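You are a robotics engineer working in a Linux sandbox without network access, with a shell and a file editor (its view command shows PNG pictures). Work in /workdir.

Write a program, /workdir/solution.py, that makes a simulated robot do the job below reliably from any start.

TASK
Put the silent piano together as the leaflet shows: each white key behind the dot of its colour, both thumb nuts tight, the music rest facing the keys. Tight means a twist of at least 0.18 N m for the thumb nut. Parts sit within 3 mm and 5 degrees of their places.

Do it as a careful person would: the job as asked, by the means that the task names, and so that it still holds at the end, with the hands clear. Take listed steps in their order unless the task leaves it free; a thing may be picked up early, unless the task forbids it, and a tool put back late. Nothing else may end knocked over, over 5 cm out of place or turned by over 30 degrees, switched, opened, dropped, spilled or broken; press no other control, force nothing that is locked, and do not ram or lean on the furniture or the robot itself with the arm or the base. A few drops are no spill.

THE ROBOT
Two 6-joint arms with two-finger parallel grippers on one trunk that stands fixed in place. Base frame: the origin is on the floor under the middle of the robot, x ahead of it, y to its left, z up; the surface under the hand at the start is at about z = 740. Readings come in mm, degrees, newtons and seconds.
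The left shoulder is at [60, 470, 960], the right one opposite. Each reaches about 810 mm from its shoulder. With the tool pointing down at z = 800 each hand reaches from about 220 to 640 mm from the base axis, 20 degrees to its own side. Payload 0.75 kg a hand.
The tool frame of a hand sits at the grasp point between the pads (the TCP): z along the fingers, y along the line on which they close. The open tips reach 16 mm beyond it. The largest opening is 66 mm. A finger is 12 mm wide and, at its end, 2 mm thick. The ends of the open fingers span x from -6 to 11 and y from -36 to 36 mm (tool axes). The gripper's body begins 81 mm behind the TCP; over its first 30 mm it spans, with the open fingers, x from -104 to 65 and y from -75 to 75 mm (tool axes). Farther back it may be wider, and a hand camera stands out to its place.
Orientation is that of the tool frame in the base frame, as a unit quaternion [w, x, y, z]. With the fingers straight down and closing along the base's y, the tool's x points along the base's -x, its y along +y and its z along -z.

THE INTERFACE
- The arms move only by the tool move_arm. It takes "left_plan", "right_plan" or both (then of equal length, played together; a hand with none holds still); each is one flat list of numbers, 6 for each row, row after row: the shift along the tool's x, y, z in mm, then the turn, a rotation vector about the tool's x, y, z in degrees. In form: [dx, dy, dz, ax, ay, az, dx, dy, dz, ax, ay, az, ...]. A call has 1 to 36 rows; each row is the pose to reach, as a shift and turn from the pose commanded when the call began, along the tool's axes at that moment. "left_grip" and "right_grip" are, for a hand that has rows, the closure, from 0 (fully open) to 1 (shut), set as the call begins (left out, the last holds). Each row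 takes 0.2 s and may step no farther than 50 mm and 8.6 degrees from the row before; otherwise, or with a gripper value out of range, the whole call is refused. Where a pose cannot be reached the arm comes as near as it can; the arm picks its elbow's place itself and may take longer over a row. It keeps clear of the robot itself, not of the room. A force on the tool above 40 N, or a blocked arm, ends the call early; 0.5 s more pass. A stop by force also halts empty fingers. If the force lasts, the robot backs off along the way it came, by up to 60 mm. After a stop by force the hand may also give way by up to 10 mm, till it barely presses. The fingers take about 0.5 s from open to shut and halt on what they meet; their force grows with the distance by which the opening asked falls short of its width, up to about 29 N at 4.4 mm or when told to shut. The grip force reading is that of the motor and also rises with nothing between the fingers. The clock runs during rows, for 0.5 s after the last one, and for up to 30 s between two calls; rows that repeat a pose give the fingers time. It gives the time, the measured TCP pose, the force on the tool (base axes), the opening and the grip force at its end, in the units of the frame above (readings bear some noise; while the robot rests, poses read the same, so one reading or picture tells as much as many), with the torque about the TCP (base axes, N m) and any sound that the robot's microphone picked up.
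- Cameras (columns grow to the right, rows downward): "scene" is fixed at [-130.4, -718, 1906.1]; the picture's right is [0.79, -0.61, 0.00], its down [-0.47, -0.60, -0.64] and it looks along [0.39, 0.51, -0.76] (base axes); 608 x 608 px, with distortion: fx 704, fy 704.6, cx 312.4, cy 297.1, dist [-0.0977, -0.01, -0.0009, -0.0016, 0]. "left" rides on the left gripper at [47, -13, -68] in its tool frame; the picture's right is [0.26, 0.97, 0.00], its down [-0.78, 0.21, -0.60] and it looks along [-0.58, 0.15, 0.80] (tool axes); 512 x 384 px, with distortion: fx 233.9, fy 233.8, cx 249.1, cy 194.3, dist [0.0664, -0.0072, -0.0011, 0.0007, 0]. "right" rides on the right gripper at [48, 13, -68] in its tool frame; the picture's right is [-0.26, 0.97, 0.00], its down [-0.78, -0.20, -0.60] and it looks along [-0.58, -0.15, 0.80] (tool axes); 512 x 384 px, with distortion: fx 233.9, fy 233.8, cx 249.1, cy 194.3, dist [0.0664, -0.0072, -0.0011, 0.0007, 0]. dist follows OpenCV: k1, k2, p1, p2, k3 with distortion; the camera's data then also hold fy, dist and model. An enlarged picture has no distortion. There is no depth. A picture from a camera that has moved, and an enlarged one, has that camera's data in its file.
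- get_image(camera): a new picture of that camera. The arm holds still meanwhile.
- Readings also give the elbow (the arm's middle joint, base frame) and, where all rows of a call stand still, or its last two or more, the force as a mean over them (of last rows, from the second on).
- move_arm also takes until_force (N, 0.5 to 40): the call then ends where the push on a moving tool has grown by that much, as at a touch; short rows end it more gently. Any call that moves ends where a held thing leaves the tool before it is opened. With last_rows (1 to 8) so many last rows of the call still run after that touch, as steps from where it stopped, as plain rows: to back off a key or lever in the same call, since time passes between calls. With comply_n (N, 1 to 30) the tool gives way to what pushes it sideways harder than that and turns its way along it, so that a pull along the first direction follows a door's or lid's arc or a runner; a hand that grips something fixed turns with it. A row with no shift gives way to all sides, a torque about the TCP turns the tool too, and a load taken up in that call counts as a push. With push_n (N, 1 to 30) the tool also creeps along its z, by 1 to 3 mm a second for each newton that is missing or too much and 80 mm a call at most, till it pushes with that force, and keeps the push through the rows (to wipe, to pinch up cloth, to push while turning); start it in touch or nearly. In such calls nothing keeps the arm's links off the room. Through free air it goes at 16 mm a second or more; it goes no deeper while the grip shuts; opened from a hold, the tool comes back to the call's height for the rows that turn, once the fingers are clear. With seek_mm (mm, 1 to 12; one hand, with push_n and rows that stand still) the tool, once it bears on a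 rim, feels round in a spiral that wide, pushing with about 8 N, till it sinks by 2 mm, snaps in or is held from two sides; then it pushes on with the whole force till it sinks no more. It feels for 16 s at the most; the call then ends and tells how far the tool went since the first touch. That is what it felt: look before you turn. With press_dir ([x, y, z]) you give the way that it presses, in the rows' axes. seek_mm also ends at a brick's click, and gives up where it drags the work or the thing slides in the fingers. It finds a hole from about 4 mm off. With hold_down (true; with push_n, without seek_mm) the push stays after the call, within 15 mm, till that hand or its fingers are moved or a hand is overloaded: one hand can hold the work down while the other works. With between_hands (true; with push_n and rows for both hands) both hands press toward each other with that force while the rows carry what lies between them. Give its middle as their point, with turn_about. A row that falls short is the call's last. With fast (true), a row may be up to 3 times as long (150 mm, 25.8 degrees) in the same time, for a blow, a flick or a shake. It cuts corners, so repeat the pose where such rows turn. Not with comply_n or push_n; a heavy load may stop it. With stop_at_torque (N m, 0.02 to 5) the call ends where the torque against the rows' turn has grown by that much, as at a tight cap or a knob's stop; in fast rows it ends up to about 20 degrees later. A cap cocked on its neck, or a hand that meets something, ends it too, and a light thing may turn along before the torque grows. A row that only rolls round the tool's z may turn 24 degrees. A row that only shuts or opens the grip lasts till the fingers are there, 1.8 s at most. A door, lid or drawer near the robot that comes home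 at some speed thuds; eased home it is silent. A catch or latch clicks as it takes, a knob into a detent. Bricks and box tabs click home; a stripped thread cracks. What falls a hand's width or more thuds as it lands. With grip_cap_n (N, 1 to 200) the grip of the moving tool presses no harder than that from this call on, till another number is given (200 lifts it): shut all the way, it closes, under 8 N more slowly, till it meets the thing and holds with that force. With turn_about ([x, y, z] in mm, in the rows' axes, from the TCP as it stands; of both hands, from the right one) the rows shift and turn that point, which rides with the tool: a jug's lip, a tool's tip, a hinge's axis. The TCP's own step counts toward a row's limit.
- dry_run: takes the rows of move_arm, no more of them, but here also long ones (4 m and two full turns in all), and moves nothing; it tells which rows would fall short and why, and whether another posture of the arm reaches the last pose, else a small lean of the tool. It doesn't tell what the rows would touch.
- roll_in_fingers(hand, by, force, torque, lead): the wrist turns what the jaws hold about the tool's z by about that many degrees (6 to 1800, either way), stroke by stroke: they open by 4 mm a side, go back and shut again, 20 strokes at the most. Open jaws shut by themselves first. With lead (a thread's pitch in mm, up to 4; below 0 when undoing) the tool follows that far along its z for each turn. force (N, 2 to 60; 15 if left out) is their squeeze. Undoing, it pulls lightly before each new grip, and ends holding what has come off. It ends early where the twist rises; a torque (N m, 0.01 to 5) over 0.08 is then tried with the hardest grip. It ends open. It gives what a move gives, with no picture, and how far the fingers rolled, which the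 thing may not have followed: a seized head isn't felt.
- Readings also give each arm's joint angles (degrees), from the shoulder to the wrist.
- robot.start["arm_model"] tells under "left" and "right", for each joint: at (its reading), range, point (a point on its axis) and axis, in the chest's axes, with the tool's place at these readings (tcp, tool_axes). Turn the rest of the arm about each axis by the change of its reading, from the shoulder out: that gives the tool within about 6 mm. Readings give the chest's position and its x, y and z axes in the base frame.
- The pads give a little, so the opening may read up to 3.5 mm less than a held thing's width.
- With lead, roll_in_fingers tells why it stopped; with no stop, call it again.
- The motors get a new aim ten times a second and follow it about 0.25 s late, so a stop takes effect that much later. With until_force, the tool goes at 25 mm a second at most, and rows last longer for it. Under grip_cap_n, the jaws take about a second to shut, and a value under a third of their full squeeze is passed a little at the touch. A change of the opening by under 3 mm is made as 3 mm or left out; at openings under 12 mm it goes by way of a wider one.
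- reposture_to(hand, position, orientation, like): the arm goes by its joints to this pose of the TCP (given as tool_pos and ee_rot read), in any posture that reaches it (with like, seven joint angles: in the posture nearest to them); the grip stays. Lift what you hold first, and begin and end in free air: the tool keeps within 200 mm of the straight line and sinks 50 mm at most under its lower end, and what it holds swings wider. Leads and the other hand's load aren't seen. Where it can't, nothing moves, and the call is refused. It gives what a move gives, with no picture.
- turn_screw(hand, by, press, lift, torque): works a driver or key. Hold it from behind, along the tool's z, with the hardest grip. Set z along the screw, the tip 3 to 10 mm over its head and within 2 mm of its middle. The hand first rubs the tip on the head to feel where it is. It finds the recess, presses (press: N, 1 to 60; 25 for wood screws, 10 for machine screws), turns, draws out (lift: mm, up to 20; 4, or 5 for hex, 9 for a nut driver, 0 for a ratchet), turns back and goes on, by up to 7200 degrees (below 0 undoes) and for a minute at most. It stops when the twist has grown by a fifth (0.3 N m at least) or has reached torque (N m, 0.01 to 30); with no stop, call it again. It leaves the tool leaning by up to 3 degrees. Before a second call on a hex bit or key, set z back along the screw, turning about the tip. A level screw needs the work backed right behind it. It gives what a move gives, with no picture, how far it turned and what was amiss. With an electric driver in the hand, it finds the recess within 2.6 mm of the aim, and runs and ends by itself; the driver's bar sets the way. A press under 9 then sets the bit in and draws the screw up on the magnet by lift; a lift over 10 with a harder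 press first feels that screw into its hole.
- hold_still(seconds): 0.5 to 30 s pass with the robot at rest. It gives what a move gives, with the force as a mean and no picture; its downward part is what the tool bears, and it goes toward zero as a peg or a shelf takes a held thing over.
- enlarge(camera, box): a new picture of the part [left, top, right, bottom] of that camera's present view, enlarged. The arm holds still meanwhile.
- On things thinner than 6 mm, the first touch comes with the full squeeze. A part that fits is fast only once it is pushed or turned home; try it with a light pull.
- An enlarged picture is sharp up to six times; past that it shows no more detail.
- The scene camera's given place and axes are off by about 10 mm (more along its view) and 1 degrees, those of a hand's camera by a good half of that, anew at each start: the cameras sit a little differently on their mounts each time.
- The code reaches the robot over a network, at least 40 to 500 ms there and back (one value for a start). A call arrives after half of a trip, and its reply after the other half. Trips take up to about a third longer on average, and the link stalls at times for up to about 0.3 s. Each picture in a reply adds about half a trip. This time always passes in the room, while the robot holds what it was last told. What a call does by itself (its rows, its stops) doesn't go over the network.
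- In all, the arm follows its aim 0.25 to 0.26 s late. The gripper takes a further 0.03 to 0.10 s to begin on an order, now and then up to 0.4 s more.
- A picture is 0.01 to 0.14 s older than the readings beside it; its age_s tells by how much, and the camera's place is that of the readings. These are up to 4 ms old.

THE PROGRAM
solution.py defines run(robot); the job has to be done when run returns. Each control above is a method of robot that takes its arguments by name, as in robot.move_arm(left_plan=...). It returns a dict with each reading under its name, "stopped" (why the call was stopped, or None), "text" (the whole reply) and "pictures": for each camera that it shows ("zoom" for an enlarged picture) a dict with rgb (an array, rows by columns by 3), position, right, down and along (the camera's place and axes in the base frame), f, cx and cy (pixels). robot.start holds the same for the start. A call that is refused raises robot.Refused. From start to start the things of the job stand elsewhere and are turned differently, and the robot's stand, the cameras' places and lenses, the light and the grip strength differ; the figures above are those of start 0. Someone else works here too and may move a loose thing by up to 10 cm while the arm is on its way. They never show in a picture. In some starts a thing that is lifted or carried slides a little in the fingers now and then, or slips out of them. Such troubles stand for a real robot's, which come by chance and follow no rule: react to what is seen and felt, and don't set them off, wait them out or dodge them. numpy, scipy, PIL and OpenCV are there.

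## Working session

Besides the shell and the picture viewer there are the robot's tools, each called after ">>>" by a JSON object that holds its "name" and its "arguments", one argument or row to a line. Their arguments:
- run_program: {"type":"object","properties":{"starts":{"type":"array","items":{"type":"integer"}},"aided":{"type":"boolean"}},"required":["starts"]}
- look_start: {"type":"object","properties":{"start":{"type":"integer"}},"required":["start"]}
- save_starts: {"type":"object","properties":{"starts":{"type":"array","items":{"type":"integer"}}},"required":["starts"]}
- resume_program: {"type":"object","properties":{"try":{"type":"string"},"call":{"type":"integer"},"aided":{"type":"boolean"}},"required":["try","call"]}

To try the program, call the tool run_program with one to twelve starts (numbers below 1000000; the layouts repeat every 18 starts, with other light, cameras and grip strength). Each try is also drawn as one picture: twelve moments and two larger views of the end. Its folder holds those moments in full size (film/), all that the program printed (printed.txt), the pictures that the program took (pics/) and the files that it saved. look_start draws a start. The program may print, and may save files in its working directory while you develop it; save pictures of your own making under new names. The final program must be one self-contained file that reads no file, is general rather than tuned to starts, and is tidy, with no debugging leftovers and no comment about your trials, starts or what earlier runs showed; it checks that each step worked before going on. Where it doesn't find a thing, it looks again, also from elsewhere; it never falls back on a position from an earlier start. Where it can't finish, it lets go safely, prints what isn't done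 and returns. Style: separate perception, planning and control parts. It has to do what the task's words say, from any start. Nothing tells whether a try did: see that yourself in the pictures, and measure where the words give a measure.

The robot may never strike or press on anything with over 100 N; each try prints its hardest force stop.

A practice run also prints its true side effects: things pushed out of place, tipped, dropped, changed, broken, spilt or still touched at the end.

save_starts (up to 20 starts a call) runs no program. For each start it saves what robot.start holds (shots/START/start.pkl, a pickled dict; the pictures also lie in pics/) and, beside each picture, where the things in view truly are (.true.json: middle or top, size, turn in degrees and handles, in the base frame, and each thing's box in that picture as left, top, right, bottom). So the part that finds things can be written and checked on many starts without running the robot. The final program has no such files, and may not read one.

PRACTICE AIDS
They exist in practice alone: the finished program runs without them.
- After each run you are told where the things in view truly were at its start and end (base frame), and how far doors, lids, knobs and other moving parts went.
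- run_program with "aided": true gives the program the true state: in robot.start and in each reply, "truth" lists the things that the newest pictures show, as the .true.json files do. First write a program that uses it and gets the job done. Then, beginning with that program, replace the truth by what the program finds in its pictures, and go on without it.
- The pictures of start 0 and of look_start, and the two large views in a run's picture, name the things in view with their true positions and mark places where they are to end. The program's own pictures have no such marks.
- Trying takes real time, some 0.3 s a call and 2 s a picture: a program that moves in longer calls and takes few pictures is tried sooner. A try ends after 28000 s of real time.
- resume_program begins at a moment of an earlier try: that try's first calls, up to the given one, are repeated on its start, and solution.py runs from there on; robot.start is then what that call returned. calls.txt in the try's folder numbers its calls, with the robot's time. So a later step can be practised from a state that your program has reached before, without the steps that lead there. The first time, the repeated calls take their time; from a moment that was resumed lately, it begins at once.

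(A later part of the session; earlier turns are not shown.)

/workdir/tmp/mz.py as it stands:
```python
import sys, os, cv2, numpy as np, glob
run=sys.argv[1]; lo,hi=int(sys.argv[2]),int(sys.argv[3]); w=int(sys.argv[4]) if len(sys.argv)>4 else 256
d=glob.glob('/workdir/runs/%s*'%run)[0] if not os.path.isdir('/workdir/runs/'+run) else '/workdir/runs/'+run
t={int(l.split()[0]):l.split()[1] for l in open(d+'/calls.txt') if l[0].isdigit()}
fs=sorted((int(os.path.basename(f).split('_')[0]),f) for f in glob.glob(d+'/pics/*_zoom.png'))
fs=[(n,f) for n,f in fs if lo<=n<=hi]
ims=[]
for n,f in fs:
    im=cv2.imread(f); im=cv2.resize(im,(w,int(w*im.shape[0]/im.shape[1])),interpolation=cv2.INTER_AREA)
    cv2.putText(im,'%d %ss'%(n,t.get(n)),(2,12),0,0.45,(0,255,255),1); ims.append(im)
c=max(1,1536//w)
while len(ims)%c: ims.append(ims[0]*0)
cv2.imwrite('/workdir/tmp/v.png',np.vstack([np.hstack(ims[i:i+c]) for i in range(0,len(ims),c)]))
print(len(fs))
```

View /workdir/tmp/v.png

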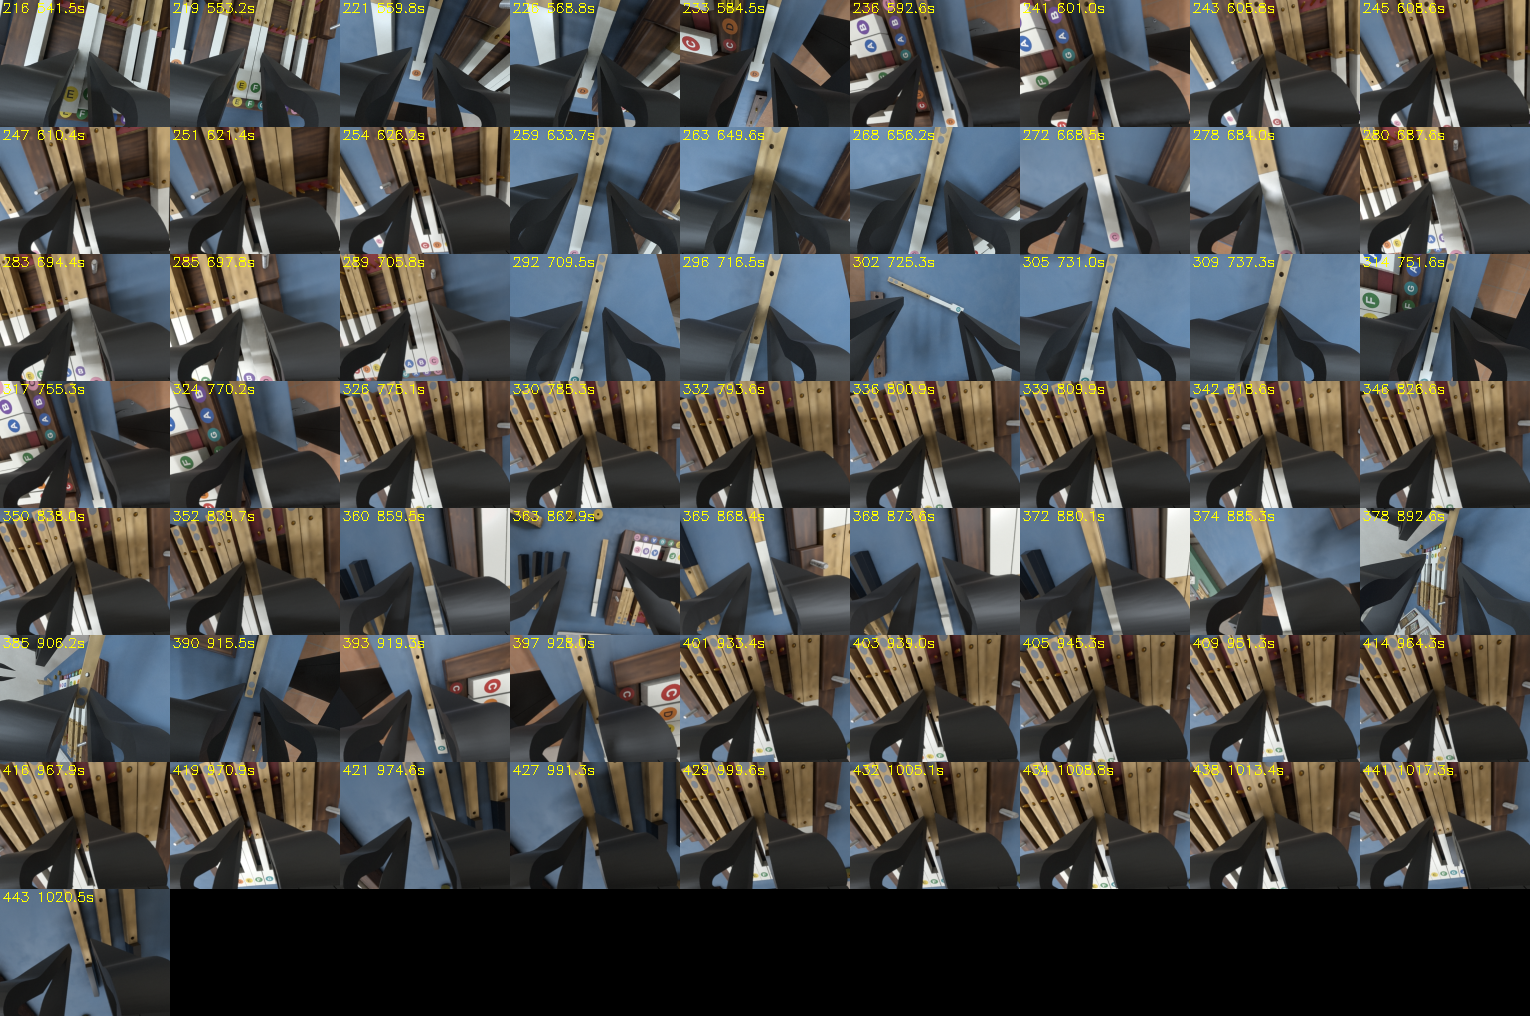

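```bash
cd /workdir; ls runs/019_start62/pics/*.png | tail -14 | xargs -n1 basename | tr '\n' ' '; grep -c enlarge runs/019_start62/calls.txt; ls runs/019_start62/pics/*zoom.png | wc -l; python3 tmp/mz.py 019_start62 443 600 384
```

```text
438_zoom.png 441_zoom.png 443_zoom.png 448_zoom.png 451_zoom.png 455_zoom.png 457_zoom.png 460_zoom.png 463_zoom.png 467_zoom.png 473_zoom.png 476_zoom.png 480_zoom.png 485_zoom.png 134
134
12
```

View /workdir/tmp/v.png

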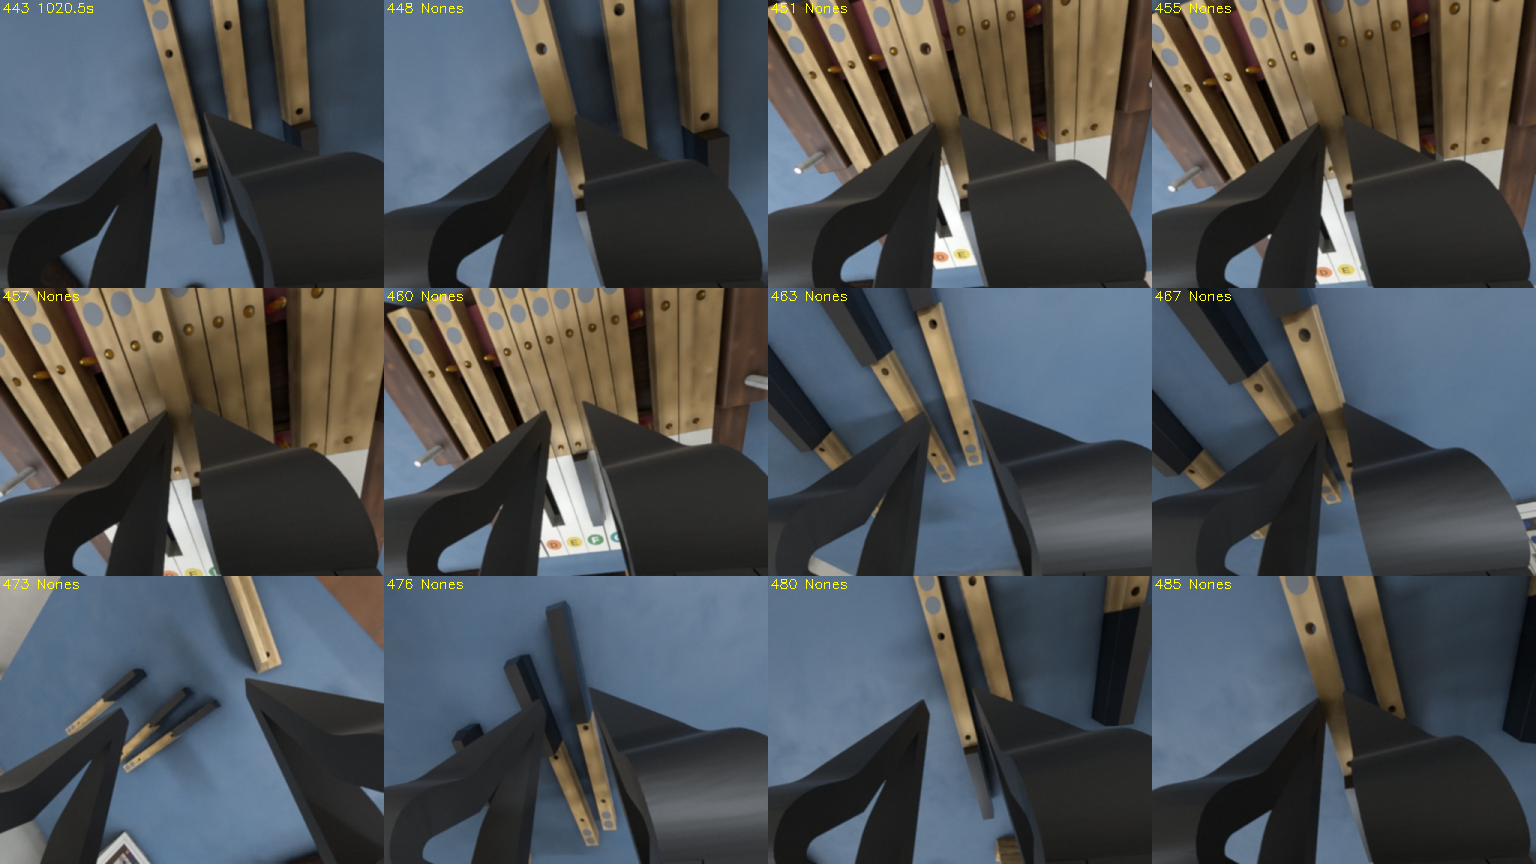

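>>> {"name": "save_starts", "arguments": {
  "starts": [58,59,61,62,63,57]
}}

```text
shots/58: start.pkl, pics/000_scene.true.json, pics/000_right.true.json, pics/000_left.true.json
shots/59: start.pkl, pics/000_scene.true.json, pics/000_right.true.json, pics/000_left.true.json
shots/61: start.pkl, pics/000_scene.true.json, pics/000_right.true.json, pics/000_left.true.json
shots/62: start.pkl, pics/000_scene.true.json, pics/000_right.true.json, pics/000_left.true.json
shots/63: start.pkl, pics/000_scene.true.json, pics/000_right.true.json, pics/000_left.true.json
shots/57: start.pkl, pics/000_scene.true.json, pics/000_right.true.json, pics/000_left.true.json
```

```bash
cd /workdir; sed -n 68,220p src/a_geometry.py; sed -n 1,140p src/c_fit.py
```

```text
def from_vector(v):
    """The pose of a shift (mm) and a rotation vector (degrees)."""
    return pose(v[..., :3], Rotation.from_rotvec(np.radians(v[..., 3:])).as_matrix())


def to_vector(T):
    return np.r_[T[:3, 3], np.degrees(Rotation.from_matrix(T[:3, :3]).as_rotvec())]


def between(A, B, fraction):
    """The pose that far along the straight way from A to B."""
    return A @ from_vector(to_vector(inverse(A) @ B) * fraction)


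def gap(A, B):
    """Distance (mm) and angle (degrees) between two poses."""
    v = to_vector(inverse(A) @ B)
    return np.linalg.norm(v[:3]), np.linalg.norm(v[3:])


def stations(A, B, spacing):
    """Poses along the straight way from A to B, at most `spacing` mm apart; the last is B."""
    return [between(A, B, fraction) for fraction in np.linspace(0, 1, int(gap(A, B)[0] / spacing) + 2)[1:]]


def yaw_of(T):
    return np.degrees(np.arctan2(T[1, 0], T[0, 0]))


def lean_of(T):
    return np.degrees(np.arccos(np.clip(T[2, 2], -1, 1)))


def wrap(degrees):
    return (degrees + 180.0) % 360.0 - 180.0


def unit(v):
    return v / np.maximum(np.linalg.norm(v, axis=-1, keepdims=True), 1e-9)


def orthonormal(R):
    u, _, vt = np.linalg.svd(R)
    return u @ vt


def adjoint(T):
    """Takes a small shift and turn given in T's axes to the axes that T is given in."""
    A = np.zeros((6, 6))
    A[:3, :3] = A[3:, 3:] = T[:3, :3]
    A[:3, 3:] = np.cross(T[:3, 3], T[:3, :3], axisb=0, axisc=0) * np.radians(1)
    return A


def spread_of(*deviations):
    """The covariance of a pose with these deviations in x, y, z (mm) and about them (degrees)."""
    return np.diag(np.square(np.ravel(deviations)).astype(float))


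def grid(*axes):
    return np.stack(np.meshgrid(*axes, indexing="ij"), axis=-1).reshape(-1, len(axes))


def pointing(position, yaw=0.0, tilt=0.0, roll=0.0):
    """A tool pose with the fingers down, the camera toward `yaw` and the tips tilted that way."""
    return pose(position) @ turn("z", yaw) @ turn("x", roll) @ turn("y", -tilt) @ turn("x", 180)


class Chain:
    """Kinematics of one arm with its elbow up.

    `errors` holds what the readings don't tell: six joint offsets, the camera's
    misplacement on its mount and the shoulder's misplacement on the trunk.
    """

    LOW = np.array([-120.0, -100.0, 14.0, -150.0, 14.0, -172.0])
    HIGH = np.array([120.0, 68.0, 160.0, 150.0, 122.0, 172.0])
    AXES = (2, 1, 1, 2, 1, 2)
    CRANK, UPPER, FORE, HAND, FULL_SPAN = 59.55, 300.0, 300.0, 199.7, 594.0

    def __init__(self, shoulder, mount=None):
        self.shoulder = np.asarray(shoulder, float)
        self.mount = mount
        self.errors = np.zeros(18)

    def base(self):
        return pose(self.shoulder) @ from_vector(self.errors[12:])

    def frames(self, q):
        """The frames of the six joints and of the tool."""
        links = (shift(), shift(), shift(self.CRANK, 0, self.UPPER), shift(0, 0, self.FORE), shift(), shift())
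        frames, T = [], self.base()
        for link, axis, angle in zip(links, self.AXES, q + self.errors[:6]):
            T = T @ link @ turn("xyz"[axis], angle)
            frames.append(T)
        return frames + [T @ shift(0, 0, self.HAND)]

    def tool(self, q):
        return self.frames(q)[-1]

    def camera_in_tool(self):
        return self.mount @ from_vector(self.errors[6:12])

    def camera(self, q):
        return self.tool(q) @ self.camera_in_tool()

    def jacobian(self, q, at):
        """How a frame `at` that rides on the hand moves, in its own axes, with each joint."""
        return np.stack([adjoint(inverse(at) @ frame)[:, 3 + axis]
                         for frame, axis in zip(self.frames(q), self.AXES)], axis=1)

    def sensitivity(self, q):
        """How the camera moves, in its own axes, with each of the errors."""
        camera = self.camera(q)
        return np.hstack([self.jacobian(q, camera), np.eye(6), adjoint(inverse(camera) @ self.base())])

    def joints(self, T):
        """Joint angles for one tool pose or a stack of them; NaN where the arm is too short."""
        T = inverse(self.base()) @ T
        x, y, z = np.moveaxis(T[..., :3, 3] - self.HAND * T[..., :3, 2], -1, 0)
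        upper, crank = np.hypot(self.CRANK, self.UPPER), np.arctan2(self.CRANK, self.UPPER)
        span = np.sqrt(x * x + y * y + z * z)
        with np.errstate(invalid="ignore"):
            bend = np.arccos((span ** 2 - upper ** 2 - self.FORE ** 2) / (2 * upper * self.FORE))
            lift = np.arctan2(np.hypot(x, y), z) \
                - np.arccos((span ** 2 + upper ** 2 - self.FORE ** 2) / (2 * upper * span))
        waist, pitch = np.arctan2(y, x), lift + bend
        c, s, cp, sp = np.cos(waist), np.sin(waist), np.cos(pitch), np.sin(pitch)
        forearm = np.stack([np.stack([c * cp, s * cp, -sp], -1), np.stack([-s, c, 0 * c], -1),
                            np.stack([c * sp, s * sp, cp], -1)], -2)
        R = forearm @ T[..., :3, :3]
        angles = [waist, lift - crank, bend + crank, np.arctan2(R[..., 1, 2], R[..., 0, 2]),
                  np.arccos(np.clip(R[..., 2, 2], -1, 1)), np.arctan2(R[..., 2, 1], -R[..., 2, 0])]
        return np.degrees(np.stack(angles, -1)) - self.errors[:6]

    def hoisted(self, T, height):
        """The tool pose that much higher, drawn in toward the shoulder where the arm would be too short."""
        wrist = apply(T, (0, 0, -self.HAND)) - self.shoulder
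        widest = np.sqrt(max(max(wrist @ wrist, self.FULL_SPAN ** 2) - (wrist[2] + height) ** 2, 0))
        return pose(height * UP - max(np.hypot(*wrist[:2]) - widest, 0) * unit(wrist * (1, 1, 0))) @ T

    def slack(self, q):
        """Degrees to the nearest joint limit; negative beyond it."""
        return np.nan_to_num(np.minimum(q - self.LOW, self.HIGH - q).min(-1), nan=-99.0)

    def gravity(self, q):
        """The torque (N m) that the arm's weight puts on each joint."""
        frames = self.frames(q)
        masses = ((1, (30, 0, 200), 0.8), (2, (0, 0, 130), 0.55), (4, (0, 0, 30), 0.3), (5, (-10, 0, 100), 0.6))
        return np.array([sum(np.cross(apply(frames[link], middle) - frame[:3, 3], -9.8e-3 * mass * UP) @ frame[:3, axis]
                             for link, middle, mass in masses if link >= joint)
                         for joint, (frame, axis) in enumerate(zip(frames, self.AXES))])


# ======================================================================
# Perception: pictures, and finding a shape in one
# ======================================================================

def tone(rgb):
    """Colour as two log ratios and a log brightness, each scaled by how much it tells."""
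    logs = np.log(np.maximum(rgb, 0) + np.float32(10))
    r, g, b = logs[..., 0], logs[..., 1], logs[..., 2]
    return np.stack([(r - b) * 0.8, (2 * g - r - b) * 0.7, (r + g + b) * 0.2], axis=-1)


def table_colour(rgb):
    """The colour of the lit table top in a raw picture, or None if little of it shows."""
    pixels = cv2.blur(np.asarray(rgb, np.float32), (5, 5))[::4, ::4].reshape(-1, 3)
    tones = tone(pixels)
    pixels = pixels[(tones[:, 0] < -0.1) & (np.abs(tones[:, 1]) < 0.15) & (tones[:, 2] > 2.5)]
    if len(pixels) < 600:
        return None
    return np.median(pixels[pixels.sum(1) >= np.percentile(pixels.sum(1), 40)], axis=0)


class Picture:
    """An undistorted picture from a hand's camera; `pose` takes camera axes to the base frame."""

    LOOKS = {TABLE: [COLOURS[TABLE] * k for k in (0.55, 0.8, 1.1)],
             IVORY: [COLOURS[IVORY] * k for k in (0.8, 1.05)],
             WOOD: [COLOURS[WOOD] * k for k in (0.6, 0.8, 1.05)],
             EBONY: [COLOURS[EBONY] * k for k in (0.45, 0.8, 1.3, 2.0)],
             WALNUT: [COLOURS[WALNUT] * k for k in (0.6, 0.85, 1.1)] + [(122, 108, 98)],
             FELT: [COLOURS[FELT] * k for k in (0.75, 1.05)],
             BRASS: [(95, 78, 32), (135, 112, 48), (185, 155, 70), (225, 205, 125), (235, 225, 170)]}

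    def __init__(self, data, hand, q, opening, gain):
        self.hand, self.q, self.opening = hand, q, opening
        self.rgb = np.asarray(data["rgb"], np.float32) * np.float32(gain)
        self.smooth = cv2.GaussianBlur(self.rgb, (0, 0), 0.8)
        self.f = float(data["f"])
        self.centre = np.array([data["cx"], data["cy"]], float)
        self.height, self.width = self.rgb.shape[:2]
        self.pose = self.blind = self._odds = None

    def place(self, chain, margin):
        """Take the camera's pose from the arm's kinematics and blank out the fingers."""
        self.pose = chain.camera(self.q)
        mask = np.zeros((self.height, self.width), np.uint8)
        for corners in finger_corners(self.opening) + carriage_corners(self.opening):
            pixels = self.project(apply(inverse(chain.camera_in_tool()), corners))
            cv2.fillConvexPoly(mask, cv2.convexHull(np.clip(pixels, -9000, 9000).astype(np.int32)), 1)
        self.blind = cv2.dilate(mask, np.ones((2 * margin + 1,) * 2, np.uint8)) > 0
        self._odds = None

    def odds(self):
        """For each material a map of how much a pixel looks like it: +1 to -1, and 0 where hidden."""
        if self._odds is None:
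            tones = tone(self.smooth)
            a, b, c = np.moveaxis(tones, 2, 0).copy()
            squares = [np.min([(a - x) ** 2 + (b - y) ** 2 + (c - z) ** 2 for x, y, z in tone(np.float32(looks))], axis=0)
                       for looks in self.LOOKS.values()]
            self._odds = np.clip(1.9 - 10 * np.sqrt(squares), -1, 1) * ~self.blind
            self._odds[:, [0, -1]] = self._odds[:, :, [0, -1]] = 0
        return self._odds

    def table_only(self):
        """A light copy that only tells where the table shows."""
        light = copy(self)
        light.rgb, light.smooth, light._odds = None, None, np.float16(self.odds()[:TABLE + 1])
        return light

    def news(self, bodies):
        """A copy in which what known bodies explain counts for little, and in which they count as table."""
        pixels = grid(np.arange(0.5, self.height, 2), np.arange(0.5, self.width, 2))[:, ::-1]
        expected = np.uint8(cast(bodies, self.pose[:3, 3], self.rays(pixels))[1]).reshape(self.height // 2, -1)
        expected = expected.repeat(2, 0).repeat(2, 1)
        news = copy(self)
        news._odds = odds = self.odds().copy()
        odds[TABLE] = np.take_along_axis(odds, np.minimum(expected, BRASS)[None], 0)[0] * (expected <= BRASS)
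        for material in range(IVORY, BRASS + 1):
            known = cv2.dilate(np.uint8(expected == material), np.ones((3, 3), np.uint8)) > 0
            odds[material, known] = np.minimum(odds[material, known], 0.25)
        return news

    def project(self, points):
        """Pixels of points given in the camera's axes."""
        return points[..., :2] / np.maximum(points[..., 2:], 1e-3) * self.f + self.centre

    def pixels_of(self, points):
        return self.project(apply(inverse(self.pose), points))

    def rays(self, pixels):
        """Directions in the base frame, scaled to unit depth."""
        flat = (pixels - self.centre) / self.f
        return np.concatenate([flat, np.ones_like(flat[..., :1])], axis=-1) @ self.pose[:3, :3].T

    def cells(self, pixels):
        """Row and column of the nearest pixel in the picture."""
        return (np.clip(pixels[..., 1] + 0.5, 0, self.height - 1).astype(np.intp),
                np.clip(pixels[..., 0] + 0.5, 0, self.width - 1).astype(np.intp))

    def shows(self, pixels, border=2):
        v, u = self.cells(pixels)
        return (u >= border) & (v >= border) & (u < self.width - border) & (v < self.height - border) & ~self.blind[v, u]

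    def sample(self, pixels):
        pixels = pixels.astype(np.float32)
        return cv2.remap(self.smooth, pixels[..., 0], pixels[..., 1], cv2.INTER_LINEAR, borderMode=cv2.BORDER_REPLICATE)


def cast(bodies, origin, directions):
    """First hit of rays on (shape, pose) bodies: depth, material, upward part of the normal, body."""
    count = len(directions)
    depth, material = np.full(count, np.inf), np.full(count, TABLE)
    upward, owner = np.ones(count), np.full(count, -1)
    for index, (shape, T) in enumerate(bodies):
        o, d = apply(inverse(T), origin), directions @ T[:3, :3]
        near, far = slabs(o - shape.middle, d.T, shape.extent)
        rays = np.nonzero((near.max(0) < far.min(0)) & (far.min(0) > 0) & (near.max(0) < depth))[0]
        d = d[rays].T
        for solid in shape.solids if len(rays) else ():
            so, sd = apply(solid.from_part, o), solid.from_part[:3, :3] @ d
            near, far = slabs(so, sd, solid.half)
            if solid.round:
                a, b = np.maximum((sd[:2] ** 2).sum(0), 1e-18), so[:2] @ sd[:2]
                root = np.sqrt(np.maximum(b * b - a * (so[:2] @ so[:2] - solid.half[0] ** 2), 0))
                near[:2], far[:2] = (-b - root) / a, (-b + root) / a
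            enter = near.max(0)
            hit = np.nonzero((enter < far.min(0)) & (enter > 0) & (enter < depth[rays]))[0]
            if len(hit):
                face, which = near[:, hit].argmax(0), rays[hit]
                depth[which], material[which], owner[which] = enter[hit], solid.material, index
                upward[which] = (T[2, :3] @ solid.frame[:3, :3])[face] * -np.sign(sd[face, hit])
    return depth, material, upward, owner


def slabs(origin, directions, half):
    """Where rays enter and leave the three slabs of a box."""
    inverted = 1 / np.where(np.abs(directions) < 1e-9, 1e-9, directions)
    a, b = (-half - origin)[:, None] * inverted, (half - origin)[:, None] * inverted
    return np.minimum(a, b), np.maximum(a, b)
```

```bash
cd /workdir; sed -n 141,375p src/c_fit.py; sed -n 60,240p src/b_parts.py
```

```text
class Template:
    """Spots on top of a shape and on the table around it, each with the material it should show."""

    COUNT = 240

    def __init__(self, shape):
        step = np.clip(shape.extent[:2].min() / 50, 1.0, 2.5)
        xs, ys = (np.arange(shape.low[i] - 12, shape.high[i] + 12, step) for i in (0, 1))
        plan, sky = grid(xs, ys), 1e4
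        depth, material, _, _ = cast([(shape, np.eye(4))], sky * UP, np.c_[plan / sky, -np.ones(len(plan))])
        height = np.where(material == TABLE, 0.6 * min(shape.high[2], 15.0), sky - depth)
        labels, rng = material.reshape(len(xs), len(ys)), np.random.default_rng(0)
        tops = np.float32(height * (material != UNKNOWN)).reshape(labels.shape)
        in_the_open = cv2.dilate(tops, np.ones((2 * round(7 / step) + 1,) * 2, np.uint8)).ravel() < height + 8
        pools = {}
        for kind in range(BRASS + 1):
            inside = cv2.distanceTransform((labels == kind).astype(np.uint8), cv2.DIST_L2, 3).ravel() * step
            pool = np.nonzero((inside > 6) & (inside < 10) if kind == TABLE else (inside > 3) & in_the_open)[0]
            if len(pool) * step ** 2 > 40:
                pools[kind] = pool
        self.materials = np.resize(list(pools), self.COUNT).astype(np.int32)
        wall = (height > 80) & (material == WOOD)
        if wall.any():
            pools[WOOD] = np.r_[pools[WOOD], np.repeat(np.nonzero(wall)[0], 8)]
        chosen = np.array([rng.choice(pools[kind]) for kind in self.materials])
        levels = height[chosen] * np.where(wall[chosen], rng.uniform(0.1, 0.95, self.COUNT), 1.0)
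        self.points = np.c_[plan[chosen], levels].astype(np.float32)
        self.around_origin = [kind for kind, pool in pools.items() if np.linalg.norm(plan[pool], axis=1).min() < 22]
        if wall.any():
            beside = (self.materials == TABLE) & (np.arange(self.COUNT) % 4 > 1)
            self.points[beside] = self.around_wall(plan[wall], height[wall].max(), rng.uniform(0, np.pi, beside.sum()))
            self.around_origin = [WOOD]
        self.step = np.clip(shape.extent[:2].min() / 4, 3.0, 8.0)
        pitch = 3 if shape.extent.max() > 30 else 15 if np.ptp(shape.extent[:2]) > 1 else 360
        self.turns = np.stack([turn("z", yaw) for yaw in range(0, 360, pitch)])

    @staticmethod
    def around_wall(footprint, top, angles):
        """Spots just outside an upright wall's outline, in its plane: the wall hides none of them."""
        x, z = np.cos(angles) * (np.ptp(footprint[:, 0]) / 2 + 9), np.sin(angles) * (top + 9)
        stretch = 1 / np.maximum(np.abs(np.cos(angles)), np.sin(angles))
        return np.c_[x * stretch, 0 * x, z * stretch] + np.r_[footprint.mean(0), 0]

    def score(self, picture, poses, count=COUNT):
        """How well the first `count` spots agree with the picture, for each pose."""
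        lens = np.c_[[picture.f, 0, 0], [0, picture.f, 0], np.r_[picture.centre + 0.5, 1]] @ inverse(picture.pose)[:3]
        spots = np.c_[self.points[:count], np.ones(count, np.float32)].T
        u, v, depth = np.tensordot(lens, poses, (1, -2)).astype(np.float32) @ spots
        scale = 1 / np.maximum(depth, 1)
        rows = np.clip(v * scale, 0, picture.height - 1).astype(np.int32) + picture.height * self.materials[:count]
        return picture.odds().take(rows * picture.width + np.clip(u * scale, 0, picture.width - 1).astype(np.int32)).mean(-1)

    def support(self, picture, T):
        """For each of the shape's own materials, the share of its spots in view and how well they agree."""
        pixels = picture.pixels_of(apply(T, self.points))
        shown, odds = picture.shows(pixels), picture.odds()[(self.materials, *picture.cells(pixels))]
        groups = [self.materials == kind for kind in set(self.materials) - {TABLE}]
        return (np.array([shown[group].mean() for group in groups]),
                min((odds[shown & group].mean() for group in groups if (shown & group).sum() > 9), default=0.0))

    def polish(self, picture, T, spread, rounds=7):
        """Climb to the best pose within `spread` by sampling ever closer around the best samples."""
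        rng, mean, scatter = np.random.default_rng(0), np.zeros(6), 1.5 * spread
        stiffness = np.linalg.inv(spread + 1e-6 * np.eye(6))
        for _ in range(rounds):
            moves = rng.multivariate_normal(mean, scatter, 300, check_valid="ignore")
            scores = self.score(picture, T @ from_vector(moves)) - 0.002 * ((moves @ stiffness) * moves).sum(1)
            best = moves[np.argsort(-scores)[:30]]
            mean, scatter = best.mean(0), np.cov(best.T) + 0.1 * scatter
        return T @ from_vector(mean)

    def on_table(self, picture, wanted):
        """Batches of all poses on the table, at places for which `wanted` holds and that show the right colours."""
        xs, ys = np.arange(170, 860, self.step), np.arange(-760, 760, self.step)
        places = grid(xs, ys, [TABLE_Z])
        odds = picture.odds()[(slice(None), *picture.cells(picture.pixels_of(places + 14 * UP)))]
        likely, near = np.ones(len(places), bool), np.ones((int(40 / self.step) | 1,) * 2, np.uint8)
        for kind in self.around_origin:
            likely &= cv2.dilate((odds[kind] > 0.3).reshape(len(xs), len(ys)).astype(np.uint8), near).ravel() > 0
        places = places[likely][wanted(places[likely])]
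        for start in range(0, len(places), 100):
            yield (self.turns + pose(places[start:start + 100])[:, None] - np.eye(4)).reshape(-1, 4, 4)

    def candidates(self, picture, batches, limit):
        """The best distinct poses among some batches of them."""
        def best(poses):
            return poses[np.argsort(-self.score(picture, poses, 48))[:1500]]

        poses = np.zeros((0, 4, 4))
        for batch in batches:
            poses = np.concatenate([poses if len(poses) < 5000 else best(poses), batch[self.score(picture, batch, 15) > 0.1]])
        poses = best(poses)
        scores, found = self.score(picture, poses), []
        while len(found) < limit and len(poses) and scores.max() > 0.18:
            best = poses[scores.argmax()]
            found.append(best)
            apart = np.linalg.norm(poses[:, :3, 3] - best[:3, 3], axis=1) > 20
            scores[~apart & (poses[:, :3, 0] @ best[:3, 0] > 0)] = -1
        return found


class Edges:
    """The points of one body's edges that a picture should show, with the colours on both sides."""

    def __init__(self, picture, shape, T, others):
        to_camera = inverse(picture.pose) @ T
        points = apply(to_camera, shape.points)
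        pixels = picture.project(points)
        along = picture.project(points + 0.05 * shape.tangents @ to_camera[:3, :3].T) - pixels
        normals = unit(along[:, ::-1] * [1, -1])
        scale = picture.f / np.maximum(points[:, 2], 1.0)
        keep = (np.arange(len(points)) % 2 == 0) | (scale > 1.8)
        keep &= (points[:, 2] > 20) & picture.shows(pixels + 3 * normals) & picture.shows(pixels - 3 * normals)
        ids = np.nonzero(keep & (np.linalg.norm(along, axis=1) > 0.02 * scale) & (shape.sizes * scale > 5))[0]
        probes = pixels[ids, None] + np.array([-2.5, -0.4, 0.4, 2.5])[:, None] * normals[ids, None]
        hits = cast([(shape, T)] + others, picture.pose[:3, 3], picture.rays(probes).reshape(-1, 3))
        depth, material, upward, owner = (values.reshape(-1, 4) for values in hits)
        ahead, slack = points[ids, 2, None] - depth[:, 1:3], 0.5 + 3.0 / scale[ids, None]
        seen = (ahead < slack).all(1) & ((np.abs(ahead) < slack) & (owner[:, 1:3] == 0)).any(1)
        colours = COLOURS[material] * (0.5 + 0.5 * np.clip(upward, 0, 1))[..., None]
        for shiny in (EBONY, BRASS):
            tops = (material == shiny) & (upward > 0.8) & (owner == 0)
            if tops[:, ::3].sum() > 8:
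                colours[tops] = np.median(picture.smooth[picture.cells(probes[:, ::3][tops[:, ::3]])], axis=0)
        steps = np.linalg.norm(np.diff(tone(colours), axis=1), axis=2)
        plain = np.maximum(steps[:, 0], steps[:, 2]) < 0.45 * steps[:, 1]
        across = unit(np.cross(shape.tangents[ids], shape.points[ids] - inverse(to_camera)[:3, 3]))
        jut = (shape.outward[ids] * across).sum(1)
        good = seen & plain & (steps[:, 1] > 0.2) & (material != UNKNOWN).all(1) & (material[:, 1:3] != EBONY).any(1)
        good &= (material != BRASS).all(1) | (shape.outward[ids] @ T[2, :3] > -0.5)
        crease, sharp = material[:, 1] == material[:, 2], shape.bevels[ids] < 0.7
        good &= np.where(crease, sharp & (scale[ids] < 1.5), sharp | (np.abs(jut) >= 1))
        inset = across * (np.sign(jut) * np.maximum(np.abs(jut) - 1, 0) * shape.bevels[ids])[:, None]
        self.picture, self.ids = picture, ids[good]
        self.points, self.normals = shape.points[self.ids] - inset[good], normals[self.ids]
        self.colours, self.across = colours[good][:, 1:3], across[good]
        self.slack = np.clip(shape.plays[self.ids] * scale[self.ids], 1.0, 7.0)
        self.found = self.targets = None

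    def weights(self):
        """How much each channel of tone counts: hue tells little in the dark, and brightness little in shadows."""
        hue = np.clip((self.colours.mean(2).min(1) - 15) / 50, 0.1, 1.0)
        hue_step = hue * np.linalg.norm(np.diff(tone(self.colours), axis=1)[:, 0, :2], axis=1)
        return np.c_[hue, hue, np.maximum(1 / (1 + (hue_step / 0.4) ** 2), 0.4)]

    def search(self, T, reach):
        """Find each point's edge within `reach` pixels, or a little more than its slack, of where the pose puts it."""
        picture, side = self.picture, 4
        pixels = picture.pixels_of(apply(T, self.points))
        reach = np.maximum(reach, 1.5 * self.slack)[:, None]
        steps = np.arange(-round(2 * reach.max()) - side, round(2 * reach.max()) + side + 1) * 0.5
        probes = pixels[:, None] + steps[:, None] * self.normals[:, None]
        profile = picture.sample(probes)
        weights = self.weights()[:, None]
        tones, wanted = tone(profile) * weights, tone(self.colours) * weights
        before, after, step = tones[:, :-2 * side], tones[:, 2 * side:], wanted[:, 1] - wanted[:, 0]
        amount = ((after - before) * step[:, None]).sum(2) / (step ** 2).sum(1)[:, None]
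        likeness = (unit(after - before) * unit(step)[:, None]).sum(2)
        oddness = np.minimum(np.linalg.norm(before - wanted[:, :1], axis=2), 1.0) \
            + np.minimum(np.linalg.norm(after - wanted[:, 1:], axis=2), 1.0)
        slope = ((profile[:, side + 1:-side + 1] - profile[:, side - 1:-side - 1])
                 * unit(profile[:, 2 * side:] - profile[:, :-2 * side])).sum(2)
        peak = np.zeros_like(slope, bool)
        peak[:, 1:-1] = (slope[:, 1:-1] >= slope[:, :-2]) & (slope[:, 1:-1] > slope[:, 2:]) & (slope[:, 1:-1] > 1.5)
        shown = picture.shows(probes, 1)
        usable = peak & (amount > 0.3) & (likeness > 0.6) & shown[:, :-2 * side] & shown[:, 2 * side:]
        usable &= np.abs(steps[side:-side]) < reach
        score = np.minimum(amount, 1.0) - 0.7 * oddness - 0.4 * np.abs(steps[side:-side]) / reach
        best = np.clip(np.where(usable, score, -9).argmax(1), 1, slope.shape[1] - 2)
        rows = np.arange(len(best))
        a, b, c = slope[rows, best - 1], slope[rows, best], slope[rows, best + 1]
        offset = steps[best + side] + 0.25 * (a - c) / np.minimum(a - 2 * b + c, -1e-6)
        self.found = usable[rows, best]
        self.targets = (pixels + offset[:, None] * self.normals)[self.found]

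    def misses(self, T):
        """How far (pixels) each found edge lies from where the pose puts it, and how that changes with it."""
        to_camera = inverse(self.picture.pose) @ T
        points, normals = self.points[self.found], self.normals[self.found]
        seen = apply(to_camera, points)
        misses = ((self.picture.project(seen) - self.targets) * normals).sum(1)
        slopes = np.c_[normals, -(normals * seen[:, :2]).sum(1) / seen[:, 2]] * self.picture.f / seen[:, 2:]
        slopes = slopes @ to_camera[:3, :3]
        return misses, np.c_[slopes, np.cross(points, slopes) * np.radians(1)]


class Fit:
    """A shape moved from a guess onto its edges in a picture, as far as `spread` lets it."""

    def __init__(self, picture, shape, guess, spread, others, start=None, reaches=(5.0, 3.0, 1.5)):
        self.pose, self.spread = guess if start is None else start, spread
        self.share, self.count, self.pinned, self.prior = 0.0, 0, False, 1.0
        stiffness = np.linalg.inv(spread)
        for reach in reaches:
            self.edges = Edges(picture, shape, self.pose, others)
            if len(self.edges.ids) < 10:
                return
            self.edges.search(self.pose, reach)
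            slack = self.edges.slack[self.edges.found]
            for width in np.geomspace(reach / 2, max(reach / 5, 0.5), 5):
                misses, slopes = self.edges.misses(self.pose)
                weights = 0.5 / slack ** 2 / (1 + (misses / np.maximum(width, slack / 2)) ** 2) ** 1.5
                self.information, self.gradient = slopes.T @ (slopes * weights[:, None]), slopes.T @ (weights * misses)
                self.spread = np.linalg.inv(self.information + stiffness)
                step = -self.spread @ (self.gradient + stiffness @ to_vector(inverse(guess) @ self.pose))
                self.pose = self.pose @ from_vector(step)
                self.gradient = self.gradient + self.information @ step
        on_edge = np.zeros(len(self.edges.ids), bool)
        on_edge[self.edges.found] = np.abs(misses) < slack
        groups = [on_edge[np.abs(self.edges.across[:, axis]) > 0.5] for axis in np.argsort(np.abs(self.pose[2, :3]))[:2]]
        self.count, self.pinned = int(on_edge.sum()), min(group.sum() for group in groups) >= 5
        self.share = min([on_edge.mean()] + [group.mean() + 0.15 for group in groups if len(group) >= 8])

    def merit(self):
        return self.count * self.share * self.prior

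    def credit(self):
        """The merit for choosing among different ways of lying, which show different numbers of edges."""
        return self.merit() * self.share ** 2


def dot_colour(picture, T):
    """Which dot a white key at about this pose carries; None if its head doesn't show."""
    pixels = picture.pixels_of(apply(T, grid(np.arange(-10.0, 11), DOT_Y + np.arange(-8.0, 9), [KEY_HEIGHT])))
    if not picture.shows(pixels).all():
        return None
    tones = tone(picture.smooth[picture.cells(pixels)])
    hues = tones[:, :2] - np.median(tones[tones[:, 2] >= np.percentile(tones[:, 2], 85), :2], axis=0)
    hues = hues[(np.linalg.norm(hues, axis=1) > 0.09) & (np.linalg.norm(tones - tone(COLOURS[TABLE]), axis=1) > 0.1)]
    if len(hues) < 60:
        return None
    votes = np.bincount((unit(hues) @ unit(tone(COLOURS[DOT:])[:, :2]).T).argmax(1), minlength=8)
    return int(votes.argmax()) if votes.max() > 0.5 * len(hues) else None
            return (np.concatenate([np.c_[np.cos(a), np.sin(a), z + 0 * a] for z in heights]),
                    np.concatenate([np.c_[-np.sin(a), np.cos(a), 0 * a], np.tile(UP, (len(a) * (len(heights) - 1), 1))]))
        points, tangents = [], []
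        for axis in range(3):
            steps = np.linspace(-1, 1, int(self.half[axis] / 0.7) + 1)[1:-1]
            points.append(np.roll(grid((-1, 1), (-1, 1), steps), axis + 1, axis=1))
            tangents.append(np.tile(np.eye(3)[axis], (len(points[-1]), 1)))
        lit = (np.concatenate(points)[:, 2] > -1) | (self.play == 0)
        return np.concatenate(points)[lit], np.concatenate(tangents)[lit]


def box(x, y, z, material, edges=True, bevel=0.0):
    low, high = np.array([x, y, z], float).T
    return Solid(pose((low + high) / 2), np.abs(high - low) / 2, material, False, edges, bevel)


def post(x, y, z, diameter, material, edges=True):
    return Solid(shift(x, y, sum(z) / 2), (diameter / 2, diameter / 2, (z[1] - z[0]) / 2), material, True, edges)


def disc(x, y, z, diameter, material):
    return post(x, y, (z - 0.5, z + 0.05), diameter, material)


class Shape:
    """A rigid body made of solids, with the points of its edges."""

    def __init__(self, solids):
        self.solids = solids
        points, tangents, outward, traits = [], [], [], []
        for solid in solids:
            at, along = solid.outline()
            points.append(apply(solid.frame, at * solid.half))
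            tangents.append(along @ solid.frame[:3, :3].T)
            outward.append((at * (1 - np.abs(along))) @ solid.frame[:3, :3].T)
            size = 2 * solid.half[0] if solid.round else 99.0
            traits.append(np.tile((size, solid.bevel, solid.play), (len(at), 1)))
        self.points, self.tangents, self.outward = map(np.concatenate, (points, tangents, outward))
        self.sizes, self.bevels, plays = np.concatenate(traits).T
        self.plays = np.maximum(plays, self.bevels * np.where(self.points[:, 2] < 0.1, 0.8, 0.35))
        corners = np.concatenate([solid.corners() for solid in solids])
        self.low, self.high = corners.min(0), corners.max(0)
        self.middle, self.extent = (self.high + self.low) / 2, (self.high - self.low) / 2

    def contains(self, points, margin):
        return np.any([(np.abs(apply(solid.from_part, points)) < solid.half + margin).all(-1) for solid in self.solids], axis=0)

    def moved(self, T):
        return Shape([solid.moved(T, solid.play) for solid in self.solids])

    def padded(self, x, y):
        """The bounding box, with so much room added at its sides."""
        return Shape([box(*np.c_[self.low - (x, y, 0), self.high + (x, y, 0)], UNKNOWN, False)])

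    def lies(self):
        """The poses in which the shape can rest on a flat top, upright first, in axes that
        have their origin under its centre and their x along it."""
        centre = np.average([solid.frame[:3, 3] for solid in self.solids], 0, [solid.half.prod() for solid in self.solids])
        faces = ConvexHull(np.concatenate([solid.corners() for solid in self.solids])).equations
        depths, along, lies = -faces @ np.r_[centre, 1], np.eye(3)[self.extent[:2].argmax()], {}
        for roll in range(0, 360, 45):
            up = Rotation.from_rotvec(np.radians(roll) * along).apply(UP)
            for _ in range(6):
                face = np.argmin(faces[:, :3] @ up / depths)
                up = -faces[face, :3]
            across = unit(np.cross(up, along))
            rotation = np.array([np.cross(across, up), across, up])
            lies.setdefault(tuple(np.round(3 * up)), pose(depths[face] * UP - rotation @ centre, rotation))
        return list(lies.values())


def bed_shape(seated=()):
    """The key bed with the `seated` parts: x runs to the player's right, y from the dots to the back."""
    inner = (-95.5, 95.5)
    solids = [box((-122, 122), (-140, 140), (0, 10.5), WALNUT, bevel=1.5),
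              box(inner, (-140, -117), (0, 22), WALNUT, bevel=1.5),
              box(inner, (-102, -84), (10.5, 14.3), FELT)]
    for y in ((15, 25), (88, 126)):
        solids += [box(inner, y, (10.5, KEY_SEAT - 1.5), WALNUT, False), box(inner, y, (KEY_SEAT - 1.5, KEY_SEAT), FELT)]
    for side in (-1, 1):
        cheek = (side * 95.5, side * 122)
        solids += [box(cheek, (-140, 27), (0, 31.4), WALNUT, bevel=1.5),
                   box(cheek, (27, 140), (0, RAIL_SEAT), WALNUT, bevel=1.5),
                   post(side * STUD_X, STUD_Y, (RAIL_SEAT, STUD_TOP), 6, UNKNOWN, False)]
    solids += [disc((i - 3.5) * 23.5, -128.3, 22, 17, DOT + i) for i in range(8)]
    solids += [solid.moved(part.seat.pose, part.seat.play) for part in seated for solid in part.shape.solids]
    keyed = [part.seat.pose[0, 3] for part in seated if part.kind in ("white", "black")]
    for x, y in product(PIN_X, (PIN_Y, PIN_Y + PIN_PITCH)):
        solids.append(post(x, y, (KEY_SEAT, PIN_SHOULDER), 4.4, BORE) if x in keyed
                      else post(x, y, (KEY_SEAT, PIN_TOP), 4, UNKNOWN, False))
    return Shape(solids)


def head_offset(note):
    return (note - 3.5) * 23.5 - PIN_X[WHITE_PINS[note]]


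def stem_width(note):
    return 13.4 if note < 3 else 12.7 if note < 7 else 22.5


def key_tail(width):
    """The wooden half of a key, whose origin is under its front hole."""
    return [box((-width / 2, width / 2), (-8, 111), (0, KEY_HEIGHT), WOOD, bevel=0.4),
            disc(0, 0, KEY_HEIGHT, 4.6, BORE), disc(0, PIN_PITCH, KEY_HEIGHT, 4.6, BORE),
            disc(0, 91, KEY_HEIGHT, 9.1, LEAD), disc(0, 103, KEY_HEIGHT, 9.1, LEAD)]


def white_key_shape(note):
    width, head = stem_width(note), head_offset(note)
    return Shape(key_tail(width) + [
        box((-width / 2, width / 2), (-87, -8), (0, KEY_HEIGHT), IVORY, bevel=0.4),
        box((head - 11.25, head + 11.25), (-134, -87), (0, KEY_HEIGHT), IVORY, bevel=0.4),
        disc(head, DOT_Y, KEY_HEIGHT, 16.9, DOT + note)])


def black_key_shape():
    return Shape(key_tail(12.4) + [box((-6.2, 6.2), (-85, -8), (0, KEY_HEIGHT), EBONY),
                                   box((-5.1, 5.1), (-80, -8), (KEY_HEIGHT, 26), EBONY)])


def rail_shape():
    solids = [box((-122, 122), (-14, 14), (0, RAIL_HEIGHT), WALNUT, bevel=1.0)]
    for side in (-1, 1):
        solids += [disc(side * STUD_X, 0, RAIL_HEIGHT, 7.7, HOLE),
                   post(side * PEG_X, 0, (RAIL_HEIGHT, PEG_TOP), 6, HOLE, False), disc(side * PEG_X, 0, PEG_TOP, 3.5, BRASS)]
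    return Shape(solids)


def nut_shape():
    """A knurled head on a collar."""
    under = [post(0, 0, (-COLLAR_HEIGHT - 0.5, -COLLAR_HEIGHT), NUT_SIZE, BRASS), post(0, 0, (-COLLAR_HEIGHT, 0), COLLAR_SIZE, BRASS),
             disc(0, 0, 0, 6.2, HOLE)]
    return Shape([post(0, 0, (COLLAR_HEIGHT, NUT_HEIGHT), NUT_SIZE, BRASS), disc(0, 0, NUT_HEIGHT, 6.2, HOLE)]
                 + [solid.moved(turn("x", 180), 0.0) for solid in under])


def rest_shape():
    """The music rest, whose origin is midway between its holes; its ledge faces -y."""
    return Shape([box((-72, 72), (-12, 16), (0, 10), WOOD, bevel=0.8),
                  box((-70, 70), (10.5, 15.5), (10, 85.5), WOOD, bevel=0.8)]
                 + [disc(side * PEG_X, 0, 10, 7, BORE) for side in (-1, 1)])


class Seat:
    """A place on the bed for a part whose `holes` go `depth` mm down over pins; `turns` fit equally well."""

    def __init__(self, kind, position, holes, depth, turns=(0,), note=None, play=0.5):
        self.kind, self.note, self.pose, self.depth, self.play = kind, note, pose(position), depth, play
        self.holes, self.turns = np.array(holes, float), np.stack([turn("z", yaw) for yaw in turns])

    def poses(self, bed):
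        return bed @ self.pose @ self.turns

    def nearest(self, bed, T):
        return max(self.poses(bed), key=lambda goal: goal[:3, 0] @ T[:3, 0])

    def offsets(self, bed, T):
        """How far each hole of a part at T lies from its place."""
        return apply(inverse(self.nearest(bed, T)) @ T, self.holes) - self.holes


def seats_on_bed():
    key_holes, key_depth = [(0, 0, 0), (0, PIN_PITCH, 0)], PIN_TOP - KEY_SEAT
    rail_top = RAIL_SEAT + RAIL_HEIGHT
    return [*(Seat("white", (PIN_X[pin], PIN_Y, KEY_SEAT), key_holes, key_depth, note=note)
              for note, pin in enumerate(WHITE_PINS)),
            *(Seat("black", (PIN_X[pin], PIN_Y, KEY_SEAT), key_holes, key_depth) for pin in BLACK_PINS),
            Seat("rail", (0, STUD_Y, RAIL_SEAT), [(-STUD_X, 0, 0), (STUD_X, 0, 0)], STUD_TOP - RAIL_SEAT, (0, 180), play=2.0),
            *(Seat("nut", (x, STUD_Y, rail_top), [(0, 0, 0)], STUD_TOP - rail_top, range(0, 360, 15))
              for x in (-STUD_X, STUD_X)),
            Seat("rest", (0, STUD_Y, rail_top), [(-PEG_X, 0, 0), (PEG_X, 0, 0)], PEG_TOP - RAIL_HEIGHT, play=1.5)]


def finger_corners(opening):
    """For each finger, in the tool's axes, the corners of a hull around it."""
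    levels = (((-1.5, 8.5), (0, 2), 16), ((-20, 20), (3.5, 18), -25), ((-27, 24), (5, 23), -42),
              ((-27, 22), (5, 30), -45), ((-27, 22), (5, 36), -53), ((-27, 22), (5, 36), -60))
    section = [(x, y, z) for xs, ys, z in levels for x in xs for y in ys]
    return [(np.array(section, float) + (0, opening / 2, 0)) * (1, side, 1) for side in (-1, 1)]
```

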